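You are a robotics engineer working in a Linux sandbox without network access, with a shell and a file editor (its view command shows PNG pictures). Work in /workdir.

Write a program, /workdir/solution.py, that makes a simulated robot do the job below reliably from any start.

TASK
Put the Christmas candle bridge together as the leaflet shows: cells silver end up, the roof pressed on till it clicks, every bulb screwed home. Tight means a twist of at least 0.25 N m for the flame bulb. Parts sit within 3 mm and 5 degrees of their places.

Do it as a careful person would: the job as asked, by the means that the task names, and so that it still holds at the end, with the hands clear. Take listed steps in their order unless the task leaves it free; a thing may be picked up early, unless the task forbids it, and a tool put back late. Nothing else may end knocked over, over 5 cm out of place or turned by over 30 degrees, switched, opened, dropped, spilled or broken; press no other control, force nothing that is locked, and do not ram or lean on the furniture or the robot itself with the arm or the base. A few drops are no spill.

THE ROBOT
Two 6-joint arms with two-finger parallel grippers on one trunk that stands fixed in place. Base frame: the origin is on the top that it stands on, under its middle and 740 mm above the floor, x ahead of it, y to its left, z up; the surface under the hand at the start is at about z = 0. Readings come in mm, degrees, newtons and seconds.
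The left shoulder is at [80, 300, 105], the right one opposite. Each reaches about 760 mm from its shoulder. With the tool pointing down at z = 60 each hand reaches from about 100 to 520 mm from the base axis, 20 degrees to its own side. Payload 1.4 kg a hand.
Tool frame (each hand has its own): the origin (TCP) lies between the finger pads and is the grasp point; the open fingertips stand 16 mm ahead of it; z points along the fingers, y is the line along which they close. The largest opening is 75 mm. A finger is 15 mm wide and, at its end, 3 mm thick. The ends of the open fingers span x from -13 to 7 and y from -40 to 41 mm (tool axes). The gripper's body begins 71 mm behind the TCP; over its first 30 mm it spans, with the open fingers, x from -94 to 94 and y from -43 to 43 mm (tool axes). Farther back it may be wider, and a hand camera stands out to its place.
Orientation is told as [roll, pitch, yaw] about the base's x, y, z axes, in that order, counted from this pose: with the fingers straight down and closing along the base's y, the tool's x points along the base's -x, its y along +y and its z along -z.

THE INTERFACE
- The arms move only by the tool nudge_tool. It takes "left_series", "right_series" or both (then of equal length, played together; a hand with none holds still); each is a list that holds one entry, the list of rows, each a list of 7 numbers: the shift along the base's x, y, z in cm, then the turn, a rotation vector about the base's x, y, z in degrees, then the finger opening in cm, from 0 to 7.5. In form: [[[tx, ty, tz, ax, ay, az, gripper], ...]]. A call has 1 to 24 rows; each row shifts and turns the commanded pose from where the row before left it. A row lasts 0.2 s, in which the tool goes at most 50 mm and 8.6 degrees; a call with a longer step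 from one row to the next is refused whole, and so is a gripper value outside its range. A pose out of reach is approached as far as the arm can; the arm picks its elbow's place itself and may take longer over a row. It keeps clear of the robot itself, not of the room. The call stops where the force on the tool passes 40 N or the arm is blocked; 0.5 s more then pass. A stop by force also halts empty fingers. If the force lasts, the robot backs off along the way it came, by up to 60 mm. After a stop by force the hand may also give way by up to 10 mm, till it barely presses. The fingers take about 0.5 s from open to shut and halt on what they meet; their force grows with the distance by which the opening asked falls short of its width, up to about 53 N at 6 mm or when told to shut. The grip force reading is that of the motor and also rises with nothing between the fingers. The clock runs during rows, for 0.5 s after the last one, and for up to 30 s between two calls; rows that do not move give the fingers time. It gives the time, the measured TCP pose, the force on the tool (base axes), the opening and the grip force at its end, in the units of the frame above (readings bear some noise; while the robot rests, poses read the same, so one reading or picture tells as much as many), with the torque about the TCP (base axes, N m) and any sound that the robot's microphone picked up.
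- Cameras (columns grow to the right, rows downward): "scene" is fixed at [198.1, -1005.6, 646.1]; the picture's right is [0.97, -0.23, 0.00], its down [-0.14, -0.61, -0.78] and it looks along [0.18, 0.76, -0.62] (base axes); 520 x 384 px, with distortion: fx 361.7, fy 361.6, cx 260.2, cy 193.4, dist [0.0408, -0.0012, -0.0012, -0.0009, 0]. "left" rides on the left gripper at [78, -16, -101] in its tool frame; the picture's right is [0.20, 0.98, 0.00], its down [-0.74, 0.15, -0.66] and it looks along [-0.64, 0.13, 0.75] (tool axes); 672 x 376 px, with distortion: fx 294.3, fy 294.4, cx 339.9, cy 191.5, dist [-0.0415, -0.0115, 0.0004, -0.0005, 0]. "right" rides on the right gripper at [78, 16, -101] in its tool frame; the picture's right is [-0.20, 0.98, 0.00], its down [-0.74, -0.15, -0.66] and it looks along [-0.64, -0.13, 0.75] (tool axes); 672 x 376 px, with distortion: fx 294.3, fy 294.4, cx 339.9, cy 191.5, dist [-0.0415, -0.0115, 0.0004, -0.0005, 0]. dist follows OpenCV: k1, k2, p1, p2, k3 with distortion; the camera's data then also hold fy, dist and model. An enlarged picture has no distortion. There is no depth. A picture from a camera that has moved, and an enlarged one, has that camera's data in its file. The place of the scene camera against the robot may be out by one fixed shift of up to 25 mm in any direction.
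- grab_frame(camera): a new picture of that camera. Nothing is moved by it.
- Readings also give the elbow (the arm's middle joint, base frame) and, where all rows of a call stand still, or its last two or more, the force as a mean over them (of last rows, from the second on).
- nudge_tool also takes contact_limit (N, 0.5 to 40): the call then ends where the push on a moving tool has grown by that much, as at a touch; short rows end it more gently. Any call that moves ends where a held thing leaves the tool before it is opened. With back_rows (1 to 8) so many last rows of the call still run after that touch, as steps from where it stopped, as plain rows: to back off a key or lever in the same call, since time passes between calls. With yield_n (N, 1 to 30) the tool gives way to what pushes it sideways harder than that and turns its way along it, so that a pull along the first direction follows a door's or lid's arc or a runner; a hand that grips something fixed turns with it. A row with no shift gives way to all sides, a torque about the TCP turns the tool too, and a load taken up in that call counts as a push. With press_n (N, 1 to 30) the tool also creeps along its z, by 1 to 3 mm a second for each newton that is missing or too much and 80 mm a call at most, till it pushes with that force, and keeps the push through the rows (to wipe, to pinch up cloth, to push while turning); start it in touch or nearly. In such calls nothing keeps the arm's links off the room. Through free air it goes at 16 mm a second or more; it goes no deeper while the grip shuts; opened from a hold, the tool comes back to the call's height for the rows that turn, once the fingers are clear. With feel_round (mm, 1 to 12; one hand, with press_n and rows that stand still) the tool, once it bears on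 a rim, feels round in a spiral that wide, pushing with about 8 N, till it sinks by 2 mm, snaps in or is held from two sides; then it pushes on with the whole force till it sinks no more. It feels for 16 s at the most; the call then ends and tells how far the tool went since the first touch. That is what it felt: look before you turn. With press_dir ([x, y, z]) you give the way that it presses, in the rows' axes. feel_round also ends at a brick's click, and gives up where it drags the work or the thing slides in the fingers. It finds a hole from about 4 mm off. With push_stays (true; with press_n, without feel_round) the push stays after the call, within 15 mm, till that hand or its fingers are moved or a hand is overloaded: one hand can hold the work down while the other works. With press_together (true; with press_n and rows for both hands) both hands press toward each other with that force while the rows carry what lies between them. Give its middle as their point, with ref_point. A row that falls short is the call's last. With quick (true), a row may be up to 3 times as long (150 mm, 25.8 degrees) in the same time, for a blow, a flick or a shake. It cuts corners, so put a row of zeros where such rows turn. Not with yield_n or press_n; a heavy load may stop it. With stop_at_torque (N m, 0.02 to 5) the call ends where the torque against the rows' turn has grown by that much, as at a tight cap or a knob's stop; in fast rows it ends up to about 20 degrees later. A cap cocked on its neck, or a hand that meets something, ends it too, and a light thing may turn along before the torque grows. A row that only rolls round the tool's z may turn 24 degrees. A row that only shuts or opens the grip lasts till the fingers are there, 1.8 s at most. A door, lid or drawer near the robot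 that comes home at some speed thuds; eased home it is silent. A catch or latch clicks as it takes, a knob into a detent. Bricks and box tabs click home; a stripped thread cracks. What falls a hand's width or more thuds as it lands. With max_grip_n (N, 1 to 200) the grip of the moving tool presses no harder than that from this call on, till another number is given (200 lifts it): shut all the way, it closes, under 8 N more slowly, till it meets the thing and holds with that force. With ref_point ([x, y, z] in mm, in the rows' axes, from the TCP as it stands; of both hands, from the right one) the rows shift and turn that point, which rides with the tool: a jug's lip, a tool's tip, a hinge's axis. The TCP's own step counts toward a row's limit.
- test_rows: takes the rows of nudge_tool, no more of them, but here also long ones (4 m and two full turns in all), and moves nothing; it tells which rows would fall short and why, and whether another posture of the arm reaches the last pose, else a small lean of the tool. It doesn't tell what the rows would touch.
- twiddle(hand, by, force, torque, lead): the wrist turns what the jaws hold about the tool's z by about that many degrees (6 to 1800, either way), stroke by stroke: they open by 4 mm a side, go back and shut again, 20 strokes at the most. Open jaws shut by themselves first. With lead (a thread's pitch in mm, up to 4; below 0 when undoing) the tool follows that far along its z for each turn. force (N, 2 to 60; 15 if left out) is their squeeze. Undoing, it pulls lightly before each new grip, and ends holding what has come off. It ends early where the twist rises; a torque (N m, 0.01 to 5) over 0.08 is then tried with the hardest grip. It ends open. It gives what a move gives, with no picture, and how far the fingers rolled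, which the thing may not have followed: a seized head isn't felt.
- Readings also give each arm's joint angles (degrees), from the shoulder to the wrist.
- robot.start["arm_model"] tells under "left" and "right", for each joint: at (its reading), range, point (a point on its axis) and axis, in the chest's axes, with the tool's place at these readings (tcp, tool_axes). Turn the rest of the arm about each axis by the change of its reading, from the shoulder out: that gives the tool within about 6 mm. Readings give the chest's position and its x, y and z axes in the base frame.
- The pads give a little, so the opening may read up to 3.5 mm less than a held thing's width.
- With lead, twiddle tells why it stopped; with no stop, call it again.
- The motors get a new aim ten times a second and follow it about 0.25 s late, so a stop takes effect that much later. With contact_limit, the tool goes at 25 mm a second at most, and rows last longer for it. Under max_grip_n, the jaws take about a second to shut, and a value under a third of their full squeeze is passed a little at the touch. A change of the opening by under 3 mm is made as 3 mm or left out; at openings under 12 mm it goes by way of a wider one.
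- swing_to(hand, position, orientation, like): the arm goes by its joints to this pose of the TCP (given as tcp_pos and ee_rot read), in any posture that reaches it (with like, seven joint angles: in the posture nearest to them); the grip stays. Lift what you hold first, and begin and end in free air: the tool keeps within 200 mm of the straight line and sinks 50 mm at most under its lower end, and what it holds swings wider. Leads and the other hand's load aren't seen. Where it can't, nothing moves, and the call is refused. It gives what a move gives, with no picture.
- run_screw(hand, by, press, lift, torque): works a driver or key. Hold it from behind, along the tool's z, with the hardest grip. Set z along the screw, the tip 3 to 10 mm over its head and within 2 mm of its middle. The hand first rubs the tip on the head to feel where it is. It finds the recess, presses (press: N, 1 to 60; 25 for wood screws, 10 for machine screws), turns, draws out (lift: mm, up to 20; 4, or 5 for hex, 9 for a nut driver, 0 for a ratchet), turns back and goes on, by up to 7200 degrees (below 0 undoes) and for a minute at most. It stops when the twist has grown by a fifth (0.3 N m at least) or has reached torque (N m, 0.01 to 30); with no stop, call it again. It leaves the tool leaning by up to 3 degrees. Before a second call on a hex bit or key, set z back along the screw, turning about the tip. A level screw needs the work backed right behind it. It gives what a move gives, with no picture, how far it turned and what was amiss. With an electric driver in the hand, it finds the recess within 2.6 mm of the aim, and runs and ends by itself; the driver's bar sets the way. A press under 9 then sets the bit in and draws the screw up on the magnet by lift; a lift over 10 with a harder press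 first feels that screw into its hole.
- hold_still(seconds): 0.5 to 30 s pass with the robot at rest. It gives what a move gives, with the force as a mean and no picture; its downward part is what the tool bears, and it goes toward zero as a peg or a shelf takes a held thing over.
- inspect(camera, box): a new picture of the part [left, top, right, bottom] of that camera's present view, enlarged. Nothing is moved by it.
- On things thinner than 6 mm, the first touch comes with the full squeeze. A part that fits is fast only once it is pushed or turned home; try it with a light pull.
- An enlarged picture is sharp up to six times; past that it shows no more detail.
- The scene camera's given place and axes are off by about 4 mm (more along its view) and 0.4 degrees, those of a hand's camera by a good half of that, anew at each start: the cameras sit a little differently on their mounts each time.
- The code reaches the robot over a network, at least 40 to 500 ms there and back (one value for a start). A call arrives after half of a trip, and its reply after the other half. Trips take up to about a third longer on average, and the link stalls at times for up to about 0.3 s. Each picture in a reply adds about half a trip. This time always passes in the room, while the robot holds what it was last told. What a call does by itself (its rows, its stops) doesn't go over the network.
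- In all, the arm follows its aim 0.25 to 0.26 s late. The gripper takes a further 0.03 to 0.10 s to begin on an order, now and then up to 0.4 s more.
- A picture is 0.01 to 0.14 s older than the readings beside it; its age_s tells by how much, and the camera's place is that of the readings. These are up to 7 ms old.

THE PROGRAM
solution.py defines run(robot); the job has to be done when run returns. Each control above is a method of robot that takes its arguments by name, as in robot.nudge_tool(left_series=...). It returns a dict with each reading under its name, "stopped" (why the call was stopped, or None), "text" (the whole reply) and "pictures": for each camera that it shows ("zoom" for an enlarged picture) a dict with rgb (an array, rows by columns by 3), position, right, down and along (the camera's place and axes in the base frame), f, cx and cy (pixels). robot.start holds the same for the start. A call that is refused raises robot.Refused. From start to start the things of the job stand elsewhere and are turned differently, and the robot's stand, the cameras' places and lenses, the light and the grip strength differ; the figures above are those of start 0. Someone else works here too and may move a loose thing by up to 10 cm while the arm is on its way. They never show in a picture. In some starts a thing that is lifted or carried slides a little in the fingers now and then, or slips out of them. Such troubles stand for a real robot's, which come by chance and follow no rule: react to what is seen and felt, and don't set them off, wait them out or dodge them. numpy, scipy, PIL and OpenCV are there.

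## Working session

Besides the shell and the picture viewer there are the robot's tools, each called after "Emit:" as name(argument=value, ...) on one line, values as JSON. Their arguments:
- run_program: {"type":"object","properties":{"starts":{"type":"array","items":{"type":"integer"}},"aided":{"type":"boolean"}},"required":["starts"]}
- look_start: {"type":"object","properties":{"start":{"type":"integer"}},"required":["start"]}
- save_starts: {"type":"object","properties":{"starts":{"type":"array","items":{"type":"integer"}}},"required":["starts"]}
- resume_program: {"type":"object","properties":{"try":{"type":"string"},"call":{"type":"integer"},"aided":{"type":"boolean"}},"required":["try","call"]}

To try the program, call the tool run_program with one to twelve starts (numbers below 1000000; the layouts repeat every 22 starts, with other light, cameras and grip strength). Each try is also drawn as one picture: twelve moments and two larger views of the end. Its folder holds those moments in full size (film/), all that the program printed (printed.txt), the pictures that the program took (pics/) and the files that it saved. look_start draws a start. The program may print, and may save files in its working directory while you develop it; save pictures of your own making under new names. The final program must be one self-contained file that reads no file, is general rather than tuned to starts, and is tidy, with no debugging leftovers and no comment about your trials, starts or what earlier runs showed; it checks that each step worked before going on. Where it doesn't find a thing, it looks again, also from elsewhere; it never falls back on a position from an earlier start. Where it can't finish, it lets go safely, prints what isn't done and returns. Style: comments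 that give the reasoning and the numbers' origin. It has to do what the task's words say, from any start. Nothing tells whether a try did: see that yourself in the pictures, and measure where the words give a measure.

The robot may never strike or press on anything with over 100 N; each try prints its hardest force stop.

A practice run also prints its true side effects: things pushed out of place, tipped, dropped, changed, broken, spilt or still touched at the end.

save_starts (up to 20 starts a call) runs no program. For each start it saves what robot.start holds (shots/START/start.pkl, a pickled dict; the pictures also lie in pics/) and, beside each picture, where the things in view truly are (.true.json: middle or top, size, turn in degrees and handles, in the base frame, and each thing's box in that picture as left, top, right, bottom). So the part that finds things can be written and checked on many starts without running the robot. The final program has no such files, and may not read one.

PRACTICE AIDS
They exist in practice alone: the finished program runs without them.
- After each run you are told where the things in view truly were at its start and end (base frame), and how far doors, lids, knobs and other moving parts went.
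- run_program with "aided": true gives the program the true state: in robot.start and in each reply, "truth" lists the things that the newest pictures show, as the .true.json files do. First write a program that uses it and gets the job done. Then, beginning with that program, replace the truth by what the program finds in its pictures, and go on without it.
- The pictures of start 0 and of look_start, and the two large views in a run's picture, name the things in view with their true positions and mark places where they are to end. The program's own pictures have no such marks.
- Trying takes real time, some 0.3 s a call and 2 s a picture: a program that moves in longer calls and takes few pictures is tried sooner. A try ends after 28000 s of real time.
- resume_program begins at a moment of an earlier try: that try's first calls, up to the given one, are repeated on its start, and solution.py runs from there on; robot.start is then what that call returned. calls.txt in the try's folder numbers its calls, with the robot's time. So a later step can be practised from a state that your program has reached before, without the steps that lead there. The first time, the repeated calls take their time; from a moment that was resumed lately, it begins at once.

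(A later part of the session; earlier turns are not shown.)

```bash
cd /workdir; cat src/a_base.py src/b_track.py
```

```text
import functools
import math

import cv2
import numpy as np
from scipy.spatial import ConvexHull
from scipy.spatial.transform import Rotation

cv2.setNumThreads(1)
HANDS = ("left", "right")
EX, EY, EZ = np.eye(3)
DEG = math.pi / 180


# ---------------------------------------------------------------- geometry (mm, radians)

def rot(v):
    """The rotation matrix of a rotation vector, or a stack of them."""
    v = np.asarray(v, float)
    return cv2.Rodrigues(v)[0] if v.ndim == 1 else Rotation.from_rotvec(v).as_matrix()


def rotvec(R):
    """The rotation vector of R; written out because OpenCV rounds tiny turns to nothing."""
    v = np.array([R[2, 1] - R[1, 2], R[0, 2] - R[2, 0], R[1, 0] - R[0, 1]]) / 2
    s, c = np.linalg.norm(v), (np.trace(R) - 1) / 2
    if c < -0.9:
        return cv2.Rodrigues(np.ascontiguousarray(R))[0].ravel()
    return v * (math.atan2(s, c) / s if s > 1e-9 else 1.0)


def pose(p=(0, 0, 0), R=np.eye(3)):
    """A 4 x 4 pose, or a stack of them."""
    p = np.asarray(p, float)
    T = np.zeros(np.broadcast_shapes(p.shape[:-1], R.shape[:-2]) + (4, 4))
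    T[..., :3, :3], T[..., :3, 3], T[..., 3, 3] = R, p, 1.0
    return T


def inv(T):
    R = np.swapaxes(T[..., :3, :3], -1, -2)
    return pose(-(R @ T[..., :3, 3:])[..., 0], R)


def apply(T, X):
    """Points carried by a pose; a stack of poses gives a stack of point sets."""
    X = np.asarray(X, float) @ np.swapaxes(T[..., :3, :3], -1, -2)
    return X + (T[:3, 3] if T.ndim == 2 else T[..., None, :3, 3])


def unit(v):
    v = np.asarray(v, float)
    return v / np.maximum(np.linalg.norm(v, axis=-1, keepdims=True), 1e-12)


def norm(v):
    return float(np.linalg.norm(v))


def cross(a, b):
    return a[..., [1, 2, 0]] * b[..., [2, 0, 1]] - a[..., [2, 0, 1]] * b[..., [1, 2, 0]]


def angle(a, b):
    return math.atan2(norm(cross(a, b)), float(np.dot(a, b)))


def wrap(a):
    return (a + math.pi) % (2 * math.pi) - math.pi


def turn_between(a, b):
    """The smallest rotation that takes direction a to direction b."""
    n = cross(a, b)
    if norm(n) < 1e-9:
        n = cross(a, EX if abs(a[0]) < 0.9 else EY)
    return rot(unit(n) * angle(a, b))


def shifted(T, d):
    return pose(T[..., :3, 3] + d, T[..., :3, :3])


def turned(T, v, about):
    """T turned by the rotation vector v about a point."""
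    return pose(about, rot(v)) @ shifted(T, -np.asarray(about))


def moved(T, step):
    """T shifted by step[:3] and turned about its own origin by step[3:]."""
    return pose(T[:3, 3] + step[:3], rot(step[3:]) @ T[:3, :3])


def gap(A, B):
    """The step that leads from pose A to pose B."""
    return np.concatenate([B[:3, 3] - A[:3, 3], rotvec(B[:3, :3] @ A[:3, :3].T)])


def on_table(x, y, yaw=0.0):
    return pose((x, y, 0), rot(EZ * yaw))


def yaw_of(T):
    return math.atan2(T[1, 0], T[0, 0])


DOWN = np.diag([-1.0, 1.0, -1.0])


def tool_axes(heading, lean=0.0):
    """Tool axes: the hand's camera looks toward `heading`, and the fingers lean that way from straight down."""
    return rot(np.multiply.outer(heading, EZ)) @ rot(np.multiply.outer(lean, -EY)) @ DOWN


def read_pose(reply, hand):
    roll, pitch, yaw = np.radians(reply[hand + "_ee_rot"])
    return pose(reply[hand + "_tcp_pos"], rot(EZ * yaw) @ rot(EY * pitch) @ rot(EX * roll) @ DOWN)


# ---------------------------------------------------------------- kinematics

class Chain:
    """One arm's kinematics. The link lengths are those of robot.start["arm_model"] folded back to zero angles.

    Its third joint never moves and is left out. All methods also take stacks."""
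    SHOULDER, UPPER, FORE, WRIST, REACH, OFFSET = 20.0, 264.0, (-60.0, 245.0), 74.0, 166.3, 44.0

    def __init__(self, start, hand):
        model = start["arm_model"][hand]
        self.sign = 1.0 if hand == "right" else -1.0
        self.foot = np.array([*model["point"][0][:2], start["chest position"][2]]).round()
        self.limits = np.radians(np.delete(np.array(model["range"], float), 2, axis=0))

    def frames(self, q):
        """The tool's pose, and a point on and the direction of each joint's axis."""
        s, q = self.sign, np.asarray(q)[..., None]
        q1, q2, q3, q4, q5, q6 = (q[..., k, :] for k in range(6))
        out, n = np.cos(q1) * EX + s * np.sin(q1) * EY, np.cos(q1) * EY - s * np.sin(q1) * EX

        def tipped(a):
            return out * np.sin(a) + EZ * np.cos(a), out * np.cos(a) - EZ * np.sin(a)

        shoulder = self.foot + self.SHOULDER * out
        elbow = shoulder + self.UPPER * tipped(q2)[0]
        u, v = tipped(q2 + q3)
        wrist = elbow + self.FORE[1] * u + self.FORE[0] * v
        u, v = tipped(q2 + q3 + q4)
        centre = wrist + self.WRIST * u
        z = u * np.sin(q5) + s * n * np.cos(q5)
        w = cross(z, v)
        x, y = v * np.cos(q6) + s * w * np.sin(q6), w * np.cos(q6) - s * v * np.sin(q6)
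        return (pose(centre + self.REACH * z + self.OFFSET * x, np.stack([x, y, z], -1)),
                np.stack([self.foot + 0 * n, shoulder, elbow, wrist, centre, centre], -2),
                np.stack([s * EZ + 0 * n, n, n, n, s * v, s * z], -2))

    def forward(self, q):
        return self.frames(q)[0]

    def inverse(self, T):
        """Joint angles with the elbow up; NaN where the wrist cannot get there. Limits are not checked."""
        s = self.sign
        x, y, z = (T[..., :3, k] for k in range(3))
        centre = T[..., :3, 3] - self.REACH * z - self.OFFSET * x - self.foot
        q1 = np.arctan2(centre[..., 1], centre[..., 0])
        c, d = np.cos(q1), np.sin(q1)
        z_out, z_across = z[..., 0] * c + z[..., 1] * d, z[..., 1] * c - z[..., 0] * d
        pitch = np.arctan2(z_out, z[..., 2]) % (2 * math.pi)
        q5 = np.arctan2(np.hypot(z_out, z[..., 2]), s * z_across)
        r = np.hypot(centre[..., 0], centre[..., 1]) - self.WRIST * np.sin(pitch) - self.SHOULDER
        h = centre[..., 2] - self.WRIST * np.cos(pitch)
        fore = math.hypot(*self.FORE)
        bend = (r * r + h * h - self.UPPER ** 2 - fore ** 2) / (2 * self.UPPER * fore)
        bend = np.arccos(np.where(np.abs(bend) <= 1, bend, np.nan))
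        q2 = np.arctan2(r, h) - np.arctan2(fore * np.sin(bend), self.UPPER + fore * np.cos(bend))
        q3 = bend - math.atan2(*self.FORE)
        v = np.stack([c * np.cos(pitch), d * np.cos(pitch), -np.sin(pitch)], -1)
        q6 = s * np.arctan2(-(y * v).sum(-1), (x * v).sum(-1))
        return np.stack([s * q1, q2, q3, wrap(pitch - q2 - q3), q5, q6], -1)


# ---------------------------------------------------------------- shapes

class Solid:
    """A convex piece of a thing: corners for its outline, faces for what it hides."""

    def __init__(self, corners, colour=None, coarse=None):
        self.corners, self.colour = np.array(corners, float), colour
        faces = ConvexHull(self.corners if coarse is None else coarse).equations
        self.faces = np.unique(faces.round(4), axis=0)
        self.centre = (self.corners.min(0) + self.corners.max(0)) / 2
        self.radius = np.linalg.norm(self.corners - self.centre, axis=1).max()

    def hides(self, eye, X):
        """Which points lie behind this solid by more than 1 mm, seen from the eye."""
        ray = X - eye
        rate, room = ray @ self.faces[:, :3].T, -(self.faces[:, :3] @ eye + self.faces[:, 3])
        t = room / np.where(np.abs(rate) < 1e-9, 1e-9, rate)
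        enter, leave = np.where(rate < 0, t, 0).max(1), np.where(rate >= 0, t, 9).min(1)
        return (enter < leave) & (enter < 1 - 1.0 / np.linalg.norm(ray, axis=1))

    def distance(self, X):
        """A lower bound of the points' distance from the solid; below zero inside."""
        return (X @ self.faces[:, :3].T + self.faces[:, 3]).max(-1)


class Rim:
    """The round mouth of a hole, seen from the side that `facing` points to along z."""

    def __init__(self, centre, radius, colour, facing=1):
        self.centre, self.radius, self.colour, self.facing = np.array(centre, float), radius, colour, facing
        self.corners = ring(radius, 0, 32) + centre


def slab(lo, hi):
    """A box to keep clear of: its pose, half sizes and the radius of its upright edges."""
    lo, hi = np.array(lo, float), np.array(hi, float)
    return pose((lo + hi) / 2), (hi - lo) / 2 - (2, 2, 0), 2.0


def rod(radius, a, b):
    a, b = np.array(a, float), np.array(b, float)
    return pose((a + b) / 2, turn_between(EZ, b - a)), EZ * norm(b - a) / 2, radius


def ring(radius, z, n):
    a = np.arange(n) * 2 * math.pi / n
    return np.c_[radius * np.cos(a), radius * np.sin(a), np.full(n, float(z))]


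def lathe(profile, colour=None, at=(0, 0, 0)):
    """A turned solid from (radius, z) pairs."""
    fine, coarse = (np.vstack([ring(r, z, n) for r, z in profile]) + at for n in (40, 12))
    return Solid(fine, colour, coarse)


def block(lo, hi, colour=None, bevel=0.0):
    lo, hi = np.array(lo, float), np.array(hi, float)
    signs = np.array([[i, j, k] for i in (-1, 1) for j in (-1, 1) for k in (-1, 1)])
    sharp = (lo + hi) / 2 + signs * (hi - lo) / 2
    if not bevel:
        return Solid(sharp, colour)
    fan = np.array([unit([i, j, k]) for i in (0, 1) for j in (0, 1) for k in (0, 1) if i + j + k])
    return Solid(np.vstack([c + bevel * s * (fan - 1) for c, s in zip(sharp, signs)]), colour, sharp)


# ---------------------------------------------------------------- pictures

def feature(rgb, colour):
    """A measure that is higher on a thing of this colour than on what surrounds it; ratios, so light matters little."""
    r, g, b = rgb[..., 0] + 4, rgb[..., 1] + 4, rgb[..., 2] + 4
    if colour == "red":
        return np.clip((1 - np.maximum(g, b) / r - 0.3) / 0.3, 0, 1)
    if colour == "dark":
        return -np.log(np.maximum(np.maximum(r, g), b))
    if colour == "white":
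        return np.log(np.minimum(np.minimum(r, g), b)) - 3 * np.clip(b / r - 1, 0, 0.3)
    if colour == "yellow":
        return np.clip((1 - b / g - 0.05) / 0.6, -0.2, 1)
    if colour == "wood":
        return np.clip((1 - b / g + 0.15) / 0.45, 0, 1)
    if colour == "green":
        return np.clip((1 - r / g - 0.15) / 0.4, 0, 1)
    return -np.clip(np.abs(np.log(b / r)) / 0.35, 0, 1.5)


HAND_FOCUS, TABLE_BLUE = 294.3, np.array([107.0, 130.0, 151.0])


class Picture:
    """An undistorted picture; T is the camera's pose (right, down, along) as well as it is known."""
    maps = {}

    def __init__(self, data, gains=(1, 1, 1)):
        rgb = np.ascontiguousarray(data["rgb"])
        self.h, self.w = rgb.shape[:2]
        self.f, self.c = float(data["f"]), np.array([data["cx"], data["cy"]], float)
        if "dist" in data:
            key = (self.w, self.f, *self.c, *data["dist"])
            if key not in self.maps:
                K, flat = ([[self.f, 0, self.c[0]], [0, fy, self.c[1]], [0, 0, 1]] for fy in (data["fy"], self.f))
                self.maps[key] = cv2.initUndistortRectifyMap(np.array(K), np.array(data["dist"], float), None,
                                                             np.array(flat), (self.w, self.h), cv2.CV_32FC1)
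            rgb = cv2.remap(rgb, *self.maps[key], cv2.INTER_CUBIC, borderMode=cv2.BORDER_REPLICATE)
            self.c -= 0.64  # so that whole and enlarged pictures of one view lie on each other
        self.rgb = rgb * np.array(gains, np.float32)
        u, _, v = np.linalg.svd(np.array([data["right"], data["down"], data["along"]], float).T)
        self.given = pose(data["position"], u @ v)
        self.T = self.given
        self.covered = np.zeros((self.h, self.w), np.uint8)

    def pixels(self, C):
        return self.c + self.f * C[..., :2] / np.maximum(C[..., 2:], 1.0)

    def project(self, X):
        return self.pixels(apply(inv(self.T), X))

    def rays(self, uv):
        d = (np.asarray(uv, float) - self.c) / self.f
        return np.concatenate([d, np.ones_like(d[..., :1])], -1) @ self.T[:3, :3].T

    def on_level(self, uv, z):
        d = self.rays(uv)
        return self.T[:3, 3] + d * (z - self.T[2, 3]) / np.minimum(d[..., 2:], -1e-3)

    def shows(self, uv, border=3):
        """Which pixels lie in the picture and are not covered by the hand's own fingers."""
        u, v = np.round(uv[..., 0]).astype(int), np.round(uv[..., 1]).astype(int)
        ok = (u >= border) & (v >= border) & (u < self.w - border) & (v < self.h - border)
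        return ok & (self.covered[np.clip(v, 0, self.h - 1), np.clip(u, 0, self.w - 1)] == 0)

    def outline(self, corners, T):
        """The outline of a convex solid at pose T, as points in the camera's axes; None if it is out of sight."""
        C = apply(inv(self.T) @ T, corners)
        near = 0.3 * np.linalg.norm(C, axis=1).min() + 1
        front = C[:, 2] > near
        if front.sum() < 3:
            return None
        if not front.all():
            a, b = C[front][::1 + front.sum() // 30, None], C[~front][None, ::1 + (~front).sum() // 30]
            cut = a + (b - a) * (a[..., 2:] - near) / (a[..., 2:] - b[..., 2:])
            C = np.vstack([C[front], cut.reshape(-1, 3)])
        uv = self.pixels(C)
        if (uv.max(0) < 0).any() or (uv.min(0) > (self.w, self.h)).any():
            return None
        return C[cv2.convexHull(uv.astype(np.float32), returnPoints=False).ravel()]

    def paint(self, mask, solids, T, value=1, margin=0):
        for s in solids:
            C = self.outline(s.corners, T) if isinstance(s, Solid) else None
            if C is not None:
                uv = self.pixels(C).clip(-8e3, 8e3) + margin
                cv2.fillConvexPoly(mask, np.round(uv * 8).astype(np.int32), value, shift=3)
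        return mask

    def blank(self):
        return np.zeros((self.h, self.w), np.uint8)

    def grown(self, mask, by):
        """The mask made wider by so many pixels of a whole picture, or narrower if that is below zero."""
        kernel = cv2.getStructuringElement(cv2.MORPH_ELLIPSE, (2 * round(abs(by) * self.f / HAND_FOCUS) + 1,) * 2)
        return (cv2.dilate if by > 0 else cv2.erode)(mask.astype(np.uint8), kernel)

    def shades(self):
        """Which pixels have the colour of each kind of thing, after the table's blue was balanced to TABLE_BLUE."""
        r, g, b = np.moveaxis(cv2.GaussianBlur(self.rgb, (0, 0), 0.7) + 4, -1, 0)
        red = np.maximum(g, b) < 0.62 * r
        green = (r < 0.68 * g) & (b < g)
        gold = (b < 0.56 * g) & ~red & (r > 0.85 * g)
        return dict(red=red, green=green, gold=gold, wood=(b < 0.82 * g) & ~gold & ~red & (r > g),
                    table=(b > 1.25 * r) & ~green & (g > 60), white=(b > 0.87 * r) & (b < 1.17 * r) & (g > 72),
                    dark=(b > r) & (b < 1.32 * r) & (g < 105))


# ---------------------------------------------------------------- fitting a model's edges to pictures

def edge_points(pic, pieces, T, others, spacing):
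    """Points (thing's axes), outward normals (picture) and colours of the edges that the camera can see."""
    to_thing = inv(T) @ pic.T
    eye = to_thing[:3, 3]
    found, polygons = [], {}
    for k, s in enumerate(pieces):
        if isinstance(s, Rim) and s.facing * unit(eye - s.centre)[2] < 0.25:
            continue
        C = pic.outline(s.corners, T) if s.colour else None
        if C is None or len(C) < 3:
            continue
        uv = pic.pixels(C)
        if isinstance(s, Solid):
            polygons[k] = uv
        side = np.roll(uv, -1, 0) - uv
        length = np.linalg.norm(side, axis=1) + 1e-9
        ends = np.cumsum(length)
        at = np.arange(spacing / 2, ends[-1], min(spacing, ends[-1] / 16))
        i = np.searchsorted(ends, at)
        j = (i + 1) % len(C)
        t = (1 - (ends[i] - at) / length[i])[:, None]
        t = t * C[i, 2:] / (t * C[i, 2:] + (1 - t) * C[j, 2:])
        P, n = C[i] + t * (C[j] - C[i]), np.c_[side[i, 1], -side[i, 0]] / length[i, None]
        p = pic.pixels(P)
        ok = pic.shows(p + 2 * n) & pic.shows(p - 2 * n)
        found.append((apply(to_thing, P[ok]), p[ok], n[ok], np.full(ok.sum(), k)))
    if not found:
        return np.zeros((0, 3)), np.zeros((0, 2)), np.zeros((0, 2)), np.zeros(0, int)
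    X, uv, n, owner = (np.concatenate(a) for a in zip(*found))
    keep = np.ones(len(X), bool)
    # An outline in front of another piece of its own colour does not show.
    for colour in {pieces[k].colour for k in polygons}:
        same = [k for k in polygons if pieces[k].colour == colour]
        if len(same) > 1:
            mask = pic.blank()
            for k in same:
                cv2.fillConvexPoly(mask, np.round(polygons[k].clip(-8e3, 8e3) * 8).astype(np.int32), 1, shift=3)
            u, v = np.round(uv + 2.5 * n).astype(int).clip(0, (pic.w - 1, pic.h - 1)).T
            keep &= ~(np.isin(owner, same) & (mask[v, u] > 0))
    for solids, S in [(pieces, T), *others]:
        M = inv(S) @ T
        e, Y = apply(M, eye), apply(M, X)
        rays = (Y - e) / np.linalg.norm(Y - e, axis=1)[:, None]
        for k, s in enumerate(solids):
            if isinstance(s, Solid):
                d = s.centre - e
                near = keep & (d @ d - (rays @ d) ** 2 < s.radius ** 2)
                if solids is pieces:
                    near &= owner != k
                if near.any():
                    keep[near] = ~s.hides(e, Y[near])
    return X[keep], uv[keep], n[keep], owner[keep]


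def find_edges(pic, uv, n, colours, reach):
    """For each point, how far along its normal the colour's edge lies, and whether one was found."""
    steps = np.arange(-reach - 3, reach + 4)
    at = (uv[:, None] + steps[None, :, None] * n[:, None]).astype(np.float32)
    along = np.c_[-n[:, 1], n[:, 0]].astype(np.float32)[:, None]
    rgb = sum(cv2.remap(pic.rgb, at + k * along, None, cv2.INTER_LINEAR, borderMode=cv2.BORDER_REPLICATE)
              for k in (-1, 0, 1)) / 3
    F = np.zeros(rgb.shape[:2], np.float32)
    for colour in set(colours):
        rows = colours == colour
        F[rows] = feature(rgb[rows], colour)
    fall = np.minimum((F[:, 1:-5] + F[:, 2:-4] - F[:, 4:-2] - F[:, 5:-1]) / 2, 0.9) + 0.05 * (F[:, 2:-4] - F[:, 4:-2])
    fall = fall * pic.shows(at[:, 5:-1]) * pic.shows(at[:, 1:-5])
    best = np.argmax(fall * (1 - 0.5 * (steps[3:-3] / (reach + 1)) ** 2), 1)
    rows = np.arange(len(uv))
    # The share of the inner colour in the pixels across the edge places it to a fraction of a pixel.
    window = rgb[rows[:, None], best[:, None] + np.arange(7)]
    inner, outer = window[:, :2].mean(1), window[:, 5:].mean(1)
    step = inner - outer
    share = np.einsum("nkc,nc->nk", window[:, 1:6] - outer[:, None], step) / ((step * step).sum(1)[:, None] + 1e-3)
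    good = (fall[rows, best] > 0.17) & (np.linalg.norm(step, axis=1) > 10)
    return best - reach - 2.5 + share.clip(-0.1, 1.1).sum(1), good


class Fit:
    """A fitted pose: info is the inverse covariance of (shift, turn about the thing's origin) in base axes."""

    def __init__(self, T, info, hits, total):
        self.T, self.info, self.hits, self.total = T, info, hits, total
        self.share = hits / max(total, 1)


def fit_edges(views, pieces, T, doubt, reaches, spacing=5.0, begin=None):
    """Move a model until its edges lie on those in the pictures.

    views holds (picture, what else stands in it); doubt is the covariance of the pose given;
    reaches are the search widths in pixels, from coarse to fine."""
    start, prior, T = T, np.linalg.inv(doubt), T if begin is None else begin
    names = np.array([str(s.colour) for s in pieces])
    info, hits, total = np.zeros((6, 6)), 0, 0
    for reach in reaches:
        J, miss, total = [], [], 0
        for pic, others in views:
            X, uv, n, owner = edge_points(pic, pieces, T, others, spacing)
            total += len(X)
            if len(X) == 0:
                continue
            d, good = find_edges(pic, uv, n, names[owner], reach)
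            arm = X[good] @ T[:3, :3].T
            C = apply(inv(pic.T), arm + T[:3, 3])
            g = np.c_[n[good], -(n[good] * C[:, :2]).sum(1) / C[:, 2]] * pic.f / C[:, 2:] @ pic.T[:3, :3].T
            J.append(np.c_[g, cross(arm, g)])
            miss.append(d[good])
        if sum(len(m) for m in miss) < 6:
            return Fit(T, np.zeros((6, 6)), 0, total)
        J, miss = np.vstack(J), np.concatenate(miss)
        away = gap(start, T)
        move = np.zeros(6)
        for scale in np.geomspace(reach, max(0.2 * reach, 0.6), 5):
            r = miss - J @ move
            # Neighbouring edge points share their errors, so many count for little more than forty.
            w = 1 / (1 + (r / scale) ** 2) ** 2 / max(0.4, 0.1 * reach) ** 2 / (1 + len(r) / 40)
            info = (J * w[:, None]).T @ J
            move = np.linalg.solve(info + prior, J.T @ (w * miss) - prior @ away)
        T = moved(T, move)
        hits = int((np.abs(miss - J @ move) < 1.3).sum())
    return Fit(T, info, hits, total)


def spread(shift, turn, R=np.eye(3)):
    """The covariance of a pose from standard errors (mm, degrees) along the axes R."""
    B = np.kron(np.eye(2), R)
    return B @ np.diag(np.r_[np.ones(3) * shift, np.ones(3) * turn * DEG] ** 2) @ B.T
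```

```bash
cd /workdir; cat src/c_things.py src/d_belief.py
```

```text
# ---------------------------------------------------------------- the things (sizes fitted to enlarged pictures, mm)

class Kind:
    """A kind of thing, with its origin in the middle of its foot and z up its axis.

    pieces are what it shows, prisms what it takes up, and shade its colour class. Each rest is a way that it can lie
    on the table: a pose, and the turn about the upright after which it looks the same again (0: it is round)."""

    def __init__(self, name, count, shade, pieces, prisms, rests, width=0.0):
        self.name, self.count, self.shade, self.pieces, self.prisms = name, count, shade, pieces, prisms
        self.rests, self.width = rests, width
        corners = np.vstack([s.corners for s in pieces])
        self.low, self.high = corners.min(0), corners.max(0)
        self.centre, self.radius = (self.low + self.high) / 2, norm(self.high - self.low) / 2
        rng, body = np.random.default_rng(0), pieces[0]
        a, b = body.corners[rng.integers(len(body.corners), size=(2, 48))]
        self.inside = body.centre + 0.85 * (a + rng.random((48, 1)) * (b - a) - body.centre)

    def balls_at(self, T):
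        """Balls that fill it out when it is carried at the pose T."""
        size = self.high - self.low
        r = size.min() / 2
        counts = np.ceil((size - 2 * r) / r - 0.1).astype(int) + 1
        X = np.stack(np.meshgrid(*map(np.linspace, self.low + r, self.high - r, counts)), -1).reshape(-1, 3)
        if self.rests[0][1] == 0 and size[0] > size[2]:
            X = ring(size[0] / 2 - r, r, 12)
        return np.c_[apply(T, X), np.full(len(X), r * 1.1)]


def lying(radius):
    return pose((0, 0, radius), rot(EY * math.pi / 2))


def holder(name, half, height, more, prisms=()):
    lo, hi = (-half[0], -half[1], 0), (*half, height)
    return Kind(name, 1, "wood", [block(lo, hi, "wood", 1), *more], [slab(lo, hi), *prisms], [(pose(), math.pi)])


# The bridge's axes: origin on the table under the middle post, x away from the cottage, y along the row.
STEPS = [np.array([0.0, 72.0 * k, 86.9 - 24.0 * abs(k)]) for k in range(-2, 3)]
POST, PLATE_TOP, EAVES, LIP = 65.9, 16.7, 44.3, 50.9
COTTAGE = np.array([-69.8, 0, 0])
CELL_HOLES = [COTTAGE + (0, y, LIP) for y in (-16, 16)]

RED_PARTS = [block((-97, -189, 0), (29, 189, PLATE_TOP), "red", 1.5)] + [
    block((-23.3, y - 35.4, 13), (23.3, y + 35.4, z), "red", 1.5) for _, y, z in STEPS]
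WHITE_PARTS = [block(COTTAGE + (-20.8, -33.9, PLATE_TOP), COTTAGE + (20.8, 33.9, EAVES), "white"),
               block(COTTAGE + (-17.4, -30.2, EAVES), COTTAGE + (17.4, 30.2, LIP), "white")]
BRIDGE = Kind("bridge", 1, "red",
              RED_PARTS + WHITE_PARTS + [lathe([(7, 0), (7, POST)], "dark", s) for s in STEPS]
              + [Rim(s + EZ * POST, 5.5, "dark") for s in STEPS] + [Rim(c, 7.6, "dark") for c in CELL_HOLES],
              [slab(s.corners.min(0), s.corners.max(0)) for s in RED_PARTS + WHITE_PARTS]
              + [rod(7, s, s + EZ * POST) for s in STEPS], [(pose(), 2 * math.pi)])

CELL = Kind("cell", 2, "green", [lathe([(6.75, 0), (6.75, 33.4)], "green"), lathe([(6.95, 33.4), (6.95, 48.3)], "silver")],
            [rod(7, (0, 0, 0), (0, 0, 50))], [(pose(), 0), (lying(7), 2 * math.pi)], 14)
ROOF = Kind("roof", 1, "dark",
            [Solid([(x, y, z) for x, z in ((-21.2, 0), (21.2, 0), (-21.2, 24.3), (21.2, 24.3), (0, 40.7))
                    for y in (-34.2, 34.2)], "dark")],
            [slab((-21.2, -34.2, 0), (21.2, 34.2, 29)), slab((-13, -34.2, 0), (13, 34.2, 41))], [(pose(), math.pi)], 42)
DISH = Kind("dish", 5, "gold", [lathe([(20.65, 0), (20.65, 10.8)], "yellow")], [rod(21, (0, 0, 0), (0, 0, 12))],
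            [(pose(), 0)], 42)
SLEEVE = Kind("sleeve", 5, "white",
              [lathe([(10.8, 0), (10.8, 61.2)], "white"), Rim((0, 0, 61.2), 7.7, "dark"), Rim((0, 0, 0), 7.7, "dark", -1)],
              [rod(11, (0, 0, 0), (0, 0, 62))], [(pose(), 0), (lying(11), math.pi)], 22)
BULB = Kind("bulb", 5, "gold",
            [lathe([(7.3, 9.6), (9.7, 13.8), (10.3, 20), (10.3, 27.7), (7.8, 37.6), (1.3, 54)], "yellow"),
             lathe([(4.4, 0.5), (4.4, 9.6)])],
            [rod(4.5, (0, 0, 0), (0, 0, 54)), rod(10.4, (0, 0, 10), (0, 0, 33)), rod(8.5, (0, 0, 33), (0, 0, 44))],
            [(lying(10.3), 2 * math.pi), (pose((0, 0, 9)), 0)], 21)
PARTS = (CELL, ROOF, DISH, SLEEVE, BULB)

ROW = 47.8 * np.arange(-2, 3)
HOLDERS = (holder("bulb strip", (22, 125.3), 17.8, [Rim((0, y, 17.8), 4.9, "dark") for y in ROW]),
           holder("peg strip", (21.4, 119.2), 11.8, [lathe([(6.4, 11.8), (6.4, 33.1)], "wood", (0, y, 0)) for y in ROW],
                  [rod(6.5, (0, y, 0), (0, y, 33.5)) for y in ROW]),
           holder("cell block", (19.9, 52.2), 22.1, [Rim((0, y, 22.1), 7.7, "dark") for y in (-20, 20)]))

# The leaflet stands like a tent; its origin is in the middle of the front edge. Sizes include 8 mm to spare.
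LEAFLET = Kind("leaflet", 1, "white", [Solid([(x, y, z) for x, z in ((-8, 0), (148, 273), (160, 273), (260, 0))
                                             for y in (-221, 221)])],
               [(pose((0, 0, 0), rot(EY * 30 * DEG)) @ T, half, r) for T, half, r in [slab((-7, -221, -10), (60, 221, 312))]]
               + [slab((120, -221, 0), (260, 221, 200))], [(pose(), 2 * math.pi)])
TABLE = np.array([(-470, -690), (350, 690)])  # in the bridge's axes; a wall stands behind its far edge

# A finger's sections: z, the x of its two edges, and the y of its two faces counted from the pad.
FINGER = np.array([(16, 6.5, -5.6, -0.1, 2.9), (-10.1, 7, -27.3, 0.5, 6.8), (-53.9, 8, -55.3, 2.8, 24), (-70, 8.4, -72, 2, 24)])
CARRIAGE = [block((-94, -46, -100), (16, 46, -66))]


def fingers(opening):
    pieces = []
    for side in (-1, 1):
        cuts = [[(x, side * (opening / 2 + y), z) for x in (near, far) for y in (inner, outer)]
                for z, near, far, inner, outer in FINGER]
        pieces += [Solid(cuts[0] + cuts[1], "dark"), Solid(cuts[1] + cuts[2] + cuts[3], "dark")]
    return pieces


# ---------------------------------------------------------------- what is known, and how well

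class Arm(Chain):
    """An arm together with the errors of its readings, which are some millimetres and degrees.

    The errors are a pose of the foot, a pose of the camera on the wrist, and five terms for each joint: an offset,
    an eccentric encoder (sine, cosine), sag under the links' weight, and a rest that only holds nearby."""
    WEIGHTS = np.array([12.0, 10.0, 4.5, 3.5, 7.0])  # newtons; rough values do, since the sag per N m is learned
    NEARBY, NEARBY_RANGE = 0.08 * DEG, 10 * DEG
    DOUBT = np.r_[[12, 12, 8], np.radians(np.r_[[1.5] * 3, [1, 1, 1, 3, 3, 3], [0.25] * 12, [0, .1, .1, .5, .5, .5]]),
                  [NEARBY] * 6, [4, 4, 4], np.radians([1.5] * 3)]

    def __init__(self, start, hand):
        super().__init__(start, hand)
        self.hand = hand
        self.base, self.slack = pose(self.foot), np.zeros((5, 6))
        self.camera = inv(read_pose(start, hand)) @ Picture(start["pictures"][hand]).given
        self.tcp = inv(self.camera)  # the point between the pads, as the camera sees it
        self.q = self.inverse(read_pose(start, hand))

    def terms(self, q):
        T, points, axes = self.frames(q)
        middles = np.concatenate([(points[..., 1:5, :] + points[..., 2:6, :]) / 2,
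                                  points[..., 5:, :] + 70 * T[..., None, :3, 2]], -2)
        carried = np.triu(np.ones((6, 5)), -1) * self.WEIGHTS / 1000
        moments = carried @ middles - carried.sum(1)[:, None] * points
        torque = moments[..., 0] * axes[..., 1] - moments[..., 1] * axes[..., 0]
        return np.stack([np.ones_like(q), np.sin(q), np.cos(q), torque, np.ones_like(q)], -2)

    def links(self, q):
        """For joint readings q: the camera's true pose, and the joints' true points and axes."""
        T, points, axes = self.frames(q + (self.terms(q) * self.slack).sum(-2))
        B = self.base @ pose(-self.foot)
        return B @ T @ self.camera, apply(B, points), axes @ B[:3, :3].T

    def eye(self, q=None):
        return self.links(self.q if q is None else q)[0]

    def tool(self, q=None):
        return self.eye(q) @ self.tcp

    def solve(self, T):
        """The joint readings at which the tool truly stands at T; NaN where it cannot."""
        true = self.inverse(pose(self.foot) @ inv(self.base) @ T @ inv(self.camera @ self.tcp))
        q = true - self.slack[0]
        for _ in range(2):
            q = true - (self.terms(q) * self.slack).sum(-2)
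        return q

    def leeway(self, q):
        """How far the nearest joint is from its limit; the elbow counts as stretched 12 degrees before it is."""
        low = np.maximum(self.limits[:, 0], np.radians([-180, -180, 26, -180, -180, -180]))
        return np.nan_to_num(np.minimum(q - low, self.limits[:, 1] - q).min(-1), nan=-9.0)

    def effect(self, X):
        """How each error term moves a thing at X that rides with the camera."""
        eye, points, axes = self.links(self.q)

        def about(directions, origins):
            return np.vstack([cross(directions, X - origins).T, directions.T])

        joints = about(axes, points)
        return np.hstack([np.eye(6)[:, :3], about(np.eye(3), self.base[:3, 3]), *(joints * t for t in self.terms(self.q)),
                          np.vstack([eye[:3, :3], np.zeros((3, 3))]), about(eye[:3, :3].T, eye[:3, 3])])

    def amend(self, step):
        self.base = moved(self.base, step[:6])
        self.slack = self.slack + step[6:36].reshape(5, 6)
        self.camera = self.camera @ pose(step[36:39], rot(step[39:]))


class Thing:
    """Something on the table. `holder` is the arm that carries it, and `grip` its pose in that tool's axes."""

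    def __init__(self, kind, T):
        self.kind, self.T = kind, T
        self.holder = self.grip = self.place = None
        self.sightings = self.misses = 0

    def amend(self, step):
        self.T = moved(self.T, step)


class Belief:
    """A Kalman filter over the arms' errors and the things' poses: every look at a thing also calibrates the arm."""

    def __init__(self):
        self.members, self.P = [], np.zeros((0, 0))

    def add(self, member, cov):
        n = len(self.P)
        self.P = np.pad(self.P, (0, len(cov)))
        self.P[n:, n:] = cov
        member.slot = np.arange(n, len(self.P))
        self.members.append(member)

    def remove(self, member):
        if member in self.members:
            self.members.remove(member)
            self.P = np.delete(np.delete(self.P, member.slot, 0), member.slot, 1)
            for other in self.members:
                other.slot = other.slot - len(member.slot) * (other.slot[0] > member.slot[0])

    def doubt(self, member):
        return self.P[np.ix_(member.slot, member.slot)]

    def loosen(self, member, cov):
        self.P[np.ix_(member.slot, member.slot)] += cov

    def arrive(self, arm, q):
        """The arm now reads q: what only held near its last posture fades."""
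        if norm(q - arm.q) > 1e-6:
            keep = 0.97 * np.exp(-np.abs(q - arm.q) / arm.NEARBY_RANGE)
            nearby = arm.slot[30:36]
            self.P[nearby] *= keep[:, None]
            self.P[:, nearby] *= keep
            self.P[nearby, nearby] += (1 - keep ** 2) * arm.NEARBY ** 2
            arm.slack[4] *= keep
            arm.q = q

    def seen_from(self, arm, thing):
        """How the thing's pose against the arm's camera hangs on the unknowns, and that pose's covariance."""
        H = np.zeros((6, len(self.P)))
        H[:, thing.slot] = np.eye(6)
        if arm:
            H[:, arm.slot] = -arm.effect(thing.T[:3, 3])
        return H, H @ self.P @ H.T

    def absorb(self, H, S, step, info):
        """Take in a fit that began with the covariance S, moved by `step` and brought the information `info`."""
        gain = np.linalg.solve(S, H @ self.P).T
        self.P -= gain @ (S - np.linalg.inv(np.linalg.inv(S) + info)) @ gain.T
        self.P = (self.P + self.P.T) / 2
        change = gain @ step
        for member in self.members:
            member.amend(change[member.slot])

    def pin(self, arm, thing, T, cov):
        """The thing is at T, within that covariance: in the room, or against the arm's hand if one is given."""
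        H, S = self.seen_from(arm, thing)
        self.absorb(H, S, S @ np.linalg.solve(S + cov, gap(thing.T, T)), np.linalg.inv(cov))
```

```bash
cd /workdir; cat src/e_room.py src/f_move.py; cat tmp/close.py
```

```text
# ---------------------------------------------------------------- keeping clear

def balls_between(a, b, radius, count):
    return np.c_[np.linspace(a, b, count), np.full(count, radius)]


def hand_balls(sign, opening):
    """The gripper as balls (x, y, z, radius) in the tool's axes; small and close at the tips, where room is tight."""
    balls = []
    for z, count in ((14.5, 3), (8, 3), (1, 4), (-6, 5), (-13, 5), (-22, 5), (-33, 4), (-45, 4), (-58, 4)):
        r = np.interp(-z, -FINGER[:, 0], FINGER[:, 4]) / 2
        far = max(-7 - 0.8 * (16 - z), -30) - 1.3 * max(-13 - z, 0)
        for y in (opening / 2 + r, -opening / 2 - r):
            balls.append(balls_between((7 - r, y, z), (far + r, y, z), r, count))
    for x in (-78, -52, -26, -2):
        balls.append(balls_between((x, -30, -85), (x, 30, -85), 15, 4))
    balls.append(balls_between((-44, 0, -112), (-44, 0, -166), 38, 3))
    balls.append(balls_between((5, 6 * sign, -115), (66, 14 * sign, -112), 10, 4))
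    balls.append([(84, 16 * sign, -108, 18)])
    return np.vstack(balls)


def arm_balls(points, axes):
    """Upper arm, forearm and wrist as balls; the forearm leaves the elbow 60 mm to one side."""
    _, shoulder, elbow, wrist, centre, _ = np.moveaxis(points, -2, 0)
    along, across = unit(wrist - elbow), cross(unit(wrist - elbow), axes[..., 2, :])
    bend = elbow + 14.3 * along + 58.3 * across
    spans = ((shoulder, elbow, (0.5, 0.67, 0.83, 1)), (bend, wrist, (0, 0.17, 0.33, 0.5, 0.67, 0.83, 1)), (wrist, centre, (0.5,)),
             (centre, centre + 45 * cross(unit(centre - wrist), axes[..., 3, :]), (1,)))
    X = np.stack([a + s * (b - a) for a, b, shares in spans for s in shares], -2)
    return X, np.array([44.0, 44, 44, 52, 48] + [40] * 8)


class Room:
    """What one arm has to keep clear of: the table's top, and upright prisms with rounded edges (T, half sizes, radius)."""

    def __init__(self, arm, prisms, floor=0.0):
        self.arm, self.prisms, self.floor = arm, [], floor
        for T, half, radius in prisms:
            extent = np.abs(T[:3, :3]) @ (half + (radius, radius, 0))
            self.prisms.append((inv(T), half, radius, T[:3, 3] - extent, T[:3, 3] + extent))

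    def distance(self, X, radii, far=30.0):
        """How far each ball is from the nearest obstacle, counted up to `far`."""
        shape, radii = X.shape[:-1], np.broadcast_to(radii, X.shape[:-1]).ravel()
        X = X.reshape(-1, 3)
        best = np.minimum(X[:, 2] - self.floor - radii, far)
        low, high = X.T - radii - far, X.T + radii + far
        all_low, all_high = low.min(1), high.max(1)
        for M, half, radius, lo, hi in self.prisms:
            if (all_low > hi).any() or (all_high < lo).any():
                continue
            near = np.flatnonzero((low[2] < hi[2]) & (low[0] < hi[0]) & (high[0] > lo[0]) & (low[1] < hi[1]) & (high[1] > lo[1]))
            out = np.abs(apply(M, X[near])) - half
            side, end = np.hypot(np.maximum(out[:, 0], 0), np.maximum(out[:, 1], 0)) - radius, out[:, 2]
            d = np.hypot(np.maximum(side, 0), np.maximum(end, 0)) + np.minimum(np.maximum(side, end), 0)
            best[near] = np.minimum(best[near], d - radii[near])
        return best.reshape(shape)

    def clearance(self, Q, balls):
        """For each posture, the least room round the arm and the balls that ride with its tool.

        What is far from the fingertips is less exactly known and modelled, so it is counted up to 5 mm larger."""
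        eye, points, axes = self.arm.links(Q)
        X = apply(eye @ self.arm.tcp, balls[:, :3])
        radii = balls[:, 3] + np.clip((-balls[:, 2] - 20) / 15, 0, 5)
        links, thick = arm_balls(points, axes)
        room = self.distance(np.concatenate([X, links], -2), np.r_[radii, thick]).min(-1)
        own = np.linalg.norm(X[..., ::4, None, :] - links[..., None, :4, :], axis=-1) - radii[::4, None] - thick[:4]
        return np.minimum(room, own.min((-1, -2)))


LEVERS = np.array([450.0, 450, 350, 260, 210, 130])  # about how far the hand's outermost part goes for a radian


def length(dq):
    return np.linalg.norm(dq * LEVERS, axis=-1)


def find_route(room, start, goal, balls, rng, margin=14.0):
    """Corners of a free way in joint space, or None. Two trees grow toward each other, then corners are cut."""
    ends = np.array([start, goal])
    tight = np.minimum(room.clearance(ends, balls), margin) - 1

    def free_share(a, b):
        count = int(length(b - a) / 9) + 2
        Q = np.linspace(a, b, count)
        need = np.minimum((tight + 0.12 * length(Q[:, None] - ends)).min(1), margin)
        hit = np.flatnonzero(room.clearance(Q, balls) < need)
        return 1.0 if len(hit) == 0 else max(hit[0] - 2, 0) / count

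    def grow(tree, toward, most):
        k = int(np.argmin(length(np.array([q for q, _ in tree]) - toward)))
        a = tree[k][0]
        b = a + (toward - a) * min(1.0, most / max(length(toward - a), 1e-6))
        share = free_share(a, b)
        if share > 0:
            tree.append((a + share * (b - a), k))
        return share

    def branch(tree):
        k, way = len(tree) - 1, []
        while k is not None:
            way.append(tree[k][0])
            k = tree[k][1]
        return way

    if free_share(start, goal) == 1:
        return [start, goal]
    trees, limits = ([(start, None)], [(goal, None)]), room.arm.limits + np.radians([4, -4])
    for turn in range(700):
        mine, other = trees[turn % 2], trees[1 - turn % 2]
        # Samples lie between the ends, with the arm drawn back and up, and spread wider as the search goes on.
        sample = start + rng.random(6) * (goal - start) - rng.random() * np.radians([0, 30, 10, 0, 0, 0])
        sample = np.clip(sample + rng.normal(size=6) * (0.15 + turn / 400), *limits.T)
        if grow(mine, sample, 250) > 0 and grow(other, mine[-1][0], 9e3) == 1:
            break
    else:
        return None
    way = branch(trees[0])[::-1] + branch(trees[1])[1:]
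    for _ in range(25):
        i, j = np.sort(rng.choice(len(way) - 1, 2))
        a, b = (way[k] + rng.random() * (way[k + 1] - way[k]) for k in (i, j))
        if i < j and free_share(a, b) == 1:
            way = way[:i + 1] + [a, b] + way[j + 1:]
    corners, i = [start], 0
    while i < len(way) - 1:
        i = next(j for j in range(len(way) - 1, i, -1) if j == i + 1 or free_share(way[i], way[j]) == 1)
        corners.append(way[i])
    return corners


# ---------------------------------------------------------------- moving an arm

class Trouble(Exception):
    """A step did not work; the job looks at where things are now and goes on from there."""


class Hand(Arm):
    """An arm that moves. Its angles q are those of the links: the motors' readings with the gears' play taken out."""
    # Both measured by stepping each joint to and fro: a motor stays this far behind its aim, and a link behind its motor.
    STICK = np.radians([0.1, 0.2, 0.05, 0.55, 0.5, 0.5])
    PLAY = np.radians([0.13, 0.13, 0.13, 0.09, 0.09, 0.1])

    def __init__(self, robot, hand, belief):
        super().__init__(robot.start, hand)
        self.robot, self.belief, self.reply = robot, belief, robot.start
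        belief.add(self, np.diag(self.DOUBT ** 2))
        self.aim, self.motors, self.flank = read_pose(robot.start, hand), self.q, np.zeros(6)
        self.opening, self.load = 75.0, None

    def reading(self, name):
        return np.array(self.reply[f"{self.hand}_{name}"], float)

    def play(self, q, flank):
        """A link lags the way its motor last went, unless its weight holds it against one flank."""
        return self.PLAY * np.clip(self.terms(q)[3] / 0.15 - flank, -1, 1)

    def send(self, aims, still=2, **options):
        """Play one row for each aim, then rows at rest. Returns why the arm stopped, or None."""
        steps = [gap(A, B) for A, B in zip([self.aim] + aims, aims)] + [np.zeros(6)] * still
        rows = [[*(s[:3] / 10), *np.degrees(s[3:]), float(self.opening) / 10] for s in steps]
        for i in range(0, len(rows), 24):
            self.reply = self.robot.nudge_tool(**{self.hand + "_series": [rows[i:i + 24]]}, **options)
            self.note(aims[i:i + 24])
            if self.reply["stopped"]:
                return self.reply["stopped"]
        return None

    def note(self, aims):
        now = read_pose(self.reply, self.hand)
        motors = self.inverse(now)
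        if self.reply["stopped"]:
            aims, self.aim = [], now
        way = [motors]
        if aims:
            self.aim = aims[-1]
            way = self.inverse(np.array(aims))
            way = way + (motors - way[-1]) * np.linspace(0, 1, len(way) + 1)[1:, None]
        for q in way:
            self.flank = np.clip(self.flank + (q - self.motors) / self.PLAY, -1, 1)
            self.motors = q
        self.belief.arrive(self, motors + self.play(motors, self.flank))

    def aims_for(self, Q, keep_lag=False):
        """The poses to command so that the links pass through Q: each joint is led by what friction and play take."""
        lag = self.inverse(self.aim) - self.motors
        lead = np.clip(lag / self.STICK, -1, 1)
        extra, flank, last, aims = (lag - lead * self.STICK) * keep_lag, self.flank, self.q, []
        for q in Q:
            lead = np.clip(lead + (q - last) / (0.03 * DEG), -1, 1)
            flank = np.clip(flank + (q - last) / (0.03 * DEG), -1, 1)
            aims.append(self.forward(q - self.play(q, flank) + lead * self.STICK + extra))
            last = q
        return aims

    def follow(self, Q, speed=45.0, still=2, keep_lag=False, **options):
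        """Go along the postures Q at `speed` mm a row at most, easing in and out of the corners."""
        way = np.vstack([self.q, Q])
        way = way[np.r_[True, length(np.diff(way, axis=0)) > 1e-6]]
        if len(way) < 2:
            return None
        at = np.r_[0, np.cumsum(length(np.diff(way, axis=0)))]
        heads = unit(np.diff(way, axis=0) * LEVERS)
        corners = at[np.r_[True, (heads[1:] * heads[:-1]).sum(1) < 0.94, True]]
        fine = np.linspace(0, at[-1], int(at[-1] / 4) + 3)
        T = self.forward(np.array([np.interp(fine, at, x) for x in way.T]).T)
        shift = np.linalg.norm(np.diff(T[:, :3, 3], axis=0), axis=1)
        turn = np.linalg.norm(np.diff(T[:, :3, :3], axis=0), axis=(1, 2)) / math.sqrt(2)
        eased = np.sqrt(15 ** 2 + 50 * np.abs(fine[1:, None] - corners).min(1))
        # A row may be 50 mm and 8.6 degrees; the rest is left for the lead against friction.
        rows = np.r_[0, np.cumsum(np.max([shift / min(speed, 42), turn / (6.5 * DEG), np.diff(fine) / eased], 0))]
        marks = np.interp(np.linspace(0, rows[-1], math.ceil(rows[-1]) + 1)[1:], rows, fine)
        aims = self.aims_for(np.array([np.interp(marks, at, x) for x in way.T]).T, keep_lag)
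        return self.send(in_short_steps(self.aim, aims), still, **options)

    def line(self, start, goal, step=6.0):
        """The postures along a straight way of the tool, without its beginning."""
        move = gap(start, goal)
        count = math.ceil(max(norm(move[:3]) / step, norm(move[3:]) / (3 * DEG), 1))
        return self.solve(np.array([moved(start, move * s) for s in np.arange(1, count + 1) / count]))

    def settle(self, goal, within=0.5, point=(0, 0, 0), tries=4):
        """Correct until that point of the tool is where the goal puts it; every move is off by about 0.4 mm anew."""
        for _ in range(tries):
            if norm(apply(goal, point) - apply(self.tool(), point)) < within:
                return True
            if self.follow(self.solve(goal)[None], keep_lag=True):
                break
        return norm(apply(goal, point) - apply(self.tool(), point)) < within

    def set_opening(self, opening, force=200, rows=3):
        self.opening = opening
        self.send([], rows, max_grip_n=force)

    def balls(self, opening=None):
        """The hand and its load as balls in the tool's axes."""
        balls = hand_balls(self.sign, self.reading("finger_gap") if opening is None else opening)
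        return balls if self.load is None else np.vstack([balls, self.load.kind.balls_at(self.load.grip)])

    def prisms(self):
        """This arm as an obstacle to the other."""
        _, points, axes = self.links(self.q)
        links = [(pose(c), np.array([0, 0, 44.0]), 44.0) for c in arm_balls(points, axes)[0]]
        return links + [(self.tool() @ T, half, r) for T, half, r in (slab((-94, -62, -200), (100, 62, -50)),
                                                                       slab((-60, -50, -50), (30, 50, 30)))]


def in_short_steps(start, aims):
    """The same aims, with more put between wherever a step would be too long for one row."""
    short = []
    for aim in aims:
        step = gap(start, aim)
        count = int(max(norm(step[:3]) / 49, norm(step[3:]) / (8.4 * DEG))) + 1
        short += [moved(start, step * k / count) for k in range(1, count)] + [aim]
        start = aim
    return short

import pickle
def slide(pic, thing, S, span):
    red = feature(pic.rgb, "red") > 0.5
    blue = pic.rgb[..., 2] > 1.12 * pic.rgb[..., 0] + 4
    votes = np.where(red, 1.0, np.where(blue, -1.0, -0.1)).astype(np.float32) * (pic.covered == 0)
    shape = np.zeros((pic.h + 2 * span, pic.w + 2 * span), np.float32)
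    pic.paint(shape, PLATE + BLOCKS, thing.T, 1.0, span); pic.paint(shape, WALLS + COTTAGE_TOP, thing.T, -1.0, span)
    m = cv2.matchTemplate(shape, votes, cv2.TM_CCORR); _, sc, _, (u, v) = cv2.minMaxLoc(m)
    d = np.array([span - u, span - v], float)
    J = np.array([(pic.project(moved(thing.T, e)[:3, 3]) - pic.project(thing.T[:3, 3])) / e.sum() for e in np.eye(6) * 1e-3]).T
    return moved(thing.T, S @ J.T @ np.linalg.solve(J @ S @ J.T + np.eye(2), d))
def run(robot):
    B=Belief(); hands={h:Hand(robot,h,B) for h in HANDS}; log=[]; rng=np.random.default_rng(0)
    TR={(t['name'],tuple(t['centre'])):t for t in pickle.load(open('/workdir/runs/008_start6/log.pkl','rb'))['truth']}
    br=Thing(BRIDGE,on_table(408.9,-38.5)); B.add(br,spread((3,3,.01),(.001,.001,1)))
    def room(a):
        pr=[(br.T@T,h,r) for T,h,r in BRIDGE.prisms+[slab((85,-540,0),(350,-40,275)),slab((360,-900,0),(500,900,900)),slab((-60,200,0),(10,500,45)),slab((-50,-500,0),(30,-200,22)),slab((-270,-320,0),(-120,-180,45))]]
        pr+=[rod(24,(*t['centre'][:2],0),(*t['centre'][:2],2*t['centre'][2])) for t in TR.values()]
        pr+=[rod(55,(0,0,0),(0,0,110)),rod(30,(0,0,60),(-250,0,500))]+[rod(48,(60,y,0),(60,y,140)) for y in(-300,300)]
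        pr+=[p for o in hands.values() if o is not a for p in o.prisms()]
        return Room(a,pr)
    def go(a,q):
        R=find_route(room(a),a.q,q,a.balls(),rng)
        if R is None: print('no route'); return False
        s=a.follow(np.array(R[1:]),still=3)
        if s: print(s)
        return True
    def look(a,tag,zoom=None,track=True):
        d=robot.grab_frame(camera=a.hand)['pictures'][a.hand]; pic=Picture(d); pic.T=a.eye()
        pic.paint(pic.covered,fingers(a.reading('finger_gap'))+CARRIAGE,a.tool()); pic.covered=cv2.dilate(pic.covered,np.ones((13,13),np.uint8))
        H,S=B.seen_from(a,br); wide=np.trace(S[:3,:3])>25; fit=None
        if track and pic.shows(pic.project(apply(br.T,STEPS))).sum()>=2:
            fit=fit_edges([(pic,[])],BARE_BRIDGE,br.T,S,(14,9,5,3,2) if wide else (6,3,2),begin=slide(pic,br,S,70) if wide else None)
            if fit.share>.45: B.absorb(H,S,gap(br.T,fit.T),fit.info)
        e=dict(hand=a.hand,tag=tag,pic=d,q=a.q,eye=a.eye(),br=br.T,share=fit and fit.share,r={k:v for k,v in a.reply.items() if k!='pictures'},zoom=[])
        pic.T=a.eye()
        for X,size in zoom or []:
            u,v=pic.project(X); w=np.clip(size*pic.f/norm(X-pic.T[:3,3]),56,330); hh=w*376/672; u=np.clip(u,w+1,671-w); v=np.clip(v,hh+1,375-hh)
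            e['zoom'].append(robot.inspect(camera=a.hand,box=[int(u-w),int(v-hh),int(u+w),int(v+hh)])['pictures']['zoom'])
        log.append(e)
    for a in hands.values():
        T=a.forward(a.q); out=rot(EZ*a.sign*a.q[0])
        a.send([pose(T[:3,3]+[0,0,12*i],rot(out@-EY*3.2*i*DEG)@T[:3,:3]) for i in range(1,11)])
    PARK=np.radians([-70,-35,108,78,90,0])
    def views(a,X,dist,n,size,tag):
        hd=rng.uniform(-np.pi,np.pi,1500); ln=np.radians(rng.uniform(-35,40,1500)); R=tool_axes(hd,ln)
        T=pose(X-R@(np.array([78,16*a.sign,-101])+dist*unit([-0.42,-0.1*a.sign,0.9])),R); Q=a.solve(T); ok=a.leeway(Q)>4*DEG; Q,R=Q[ok],R[ok]
        ok=room(a).clearance(Q,a.balls())>10; Q,R=Q[ok],R[ok]; D=R@unit([-.42,0,.9])
        if not len(Q): print('none',tag); return
        used=[]
        for k in range(n):
            i=np.argmin(D[:,2]) if k==0 else np.argmin(np.max([D@u for u in used],0)); used.append(D[i])
            if go(a,Q[i]): look(a,tag,[(X,size)])
    for h in ('right','left'):
        a=hands[h]; o=hands['left' if h=='right' else 'right']; go(o,PARK)
        for Q in ([35,-15,92,84,62,90],[20,-15,92,84,62,80],[5,-15,92,84,70,60],[30,-22,90,84,80,30],[35,-22,90,76,90,0],[45,-35,108,78,108,-45],[65,-15,92,84,118,-90]):
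            if go(a,np.radians(Q)): look(a,'cal')
        names={'right':[('flame bulb',(265,-462)),('green cell',(201,-58))],'left':[('drip dish',(213,450)),('candle sleeve',(209,-15)),('drip dish',(173,58))]}[h]
        for n,xy in names:
            t=[t for t in TR.values() if t['name']==n and tuple(t['centre'][:2])==xy][0]; views(a,np.array(t['centre']),190,4,60,n)
        if h=='right':
            for n,X,d,s in (('roof',(182,-303,20),220,90),('cellholder',(252,-276,12),220,100),('bulbstrip',(388,-425,10),300,200),('cottage',(339,-38,45),200,70),('post',(409,-182,100),190,50)): views(a,np.array(X,float),d,4,s,n)
        else: views(a,np.array([385,310,20.]),300,4,200,'pegstrip')
        go(a,np.radians([-75,0,85,80,90,0]) if h=='right' else np.radians([-20,-10,95,84,90,0]))
        for op in (75,42,21,14,0):
            a.set_opening(op,rows=6); look(a,'gap',[(apply(a.tool(),(-12,0,-12)),95 if op>50 else 70)],False)
        a.set_opening(75)
    a,o=hands['right'],hands['left']
    go(o,np.radians([45,0,75,70,90,0]))
    for Q in ([45,-40,110,55,60,90],[70,-40,110,30,85,0],[10,-20,100,60,30,100]):
        if go(a,np.radians(Q)): look(a,'other'); log[-1]['oq']=o.q
    pickle.dump(dict(log=log,start=robot.start,truth=TR,arms={h:{k:getattr(a,k) for k in('base','slack','camera','tcp')} for h,a in hands.items()}),open('log.pkl','wb'))
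    print([(l['tag'][:4],round(l['share'],2)) for l in log if l['share'] is not None])
```

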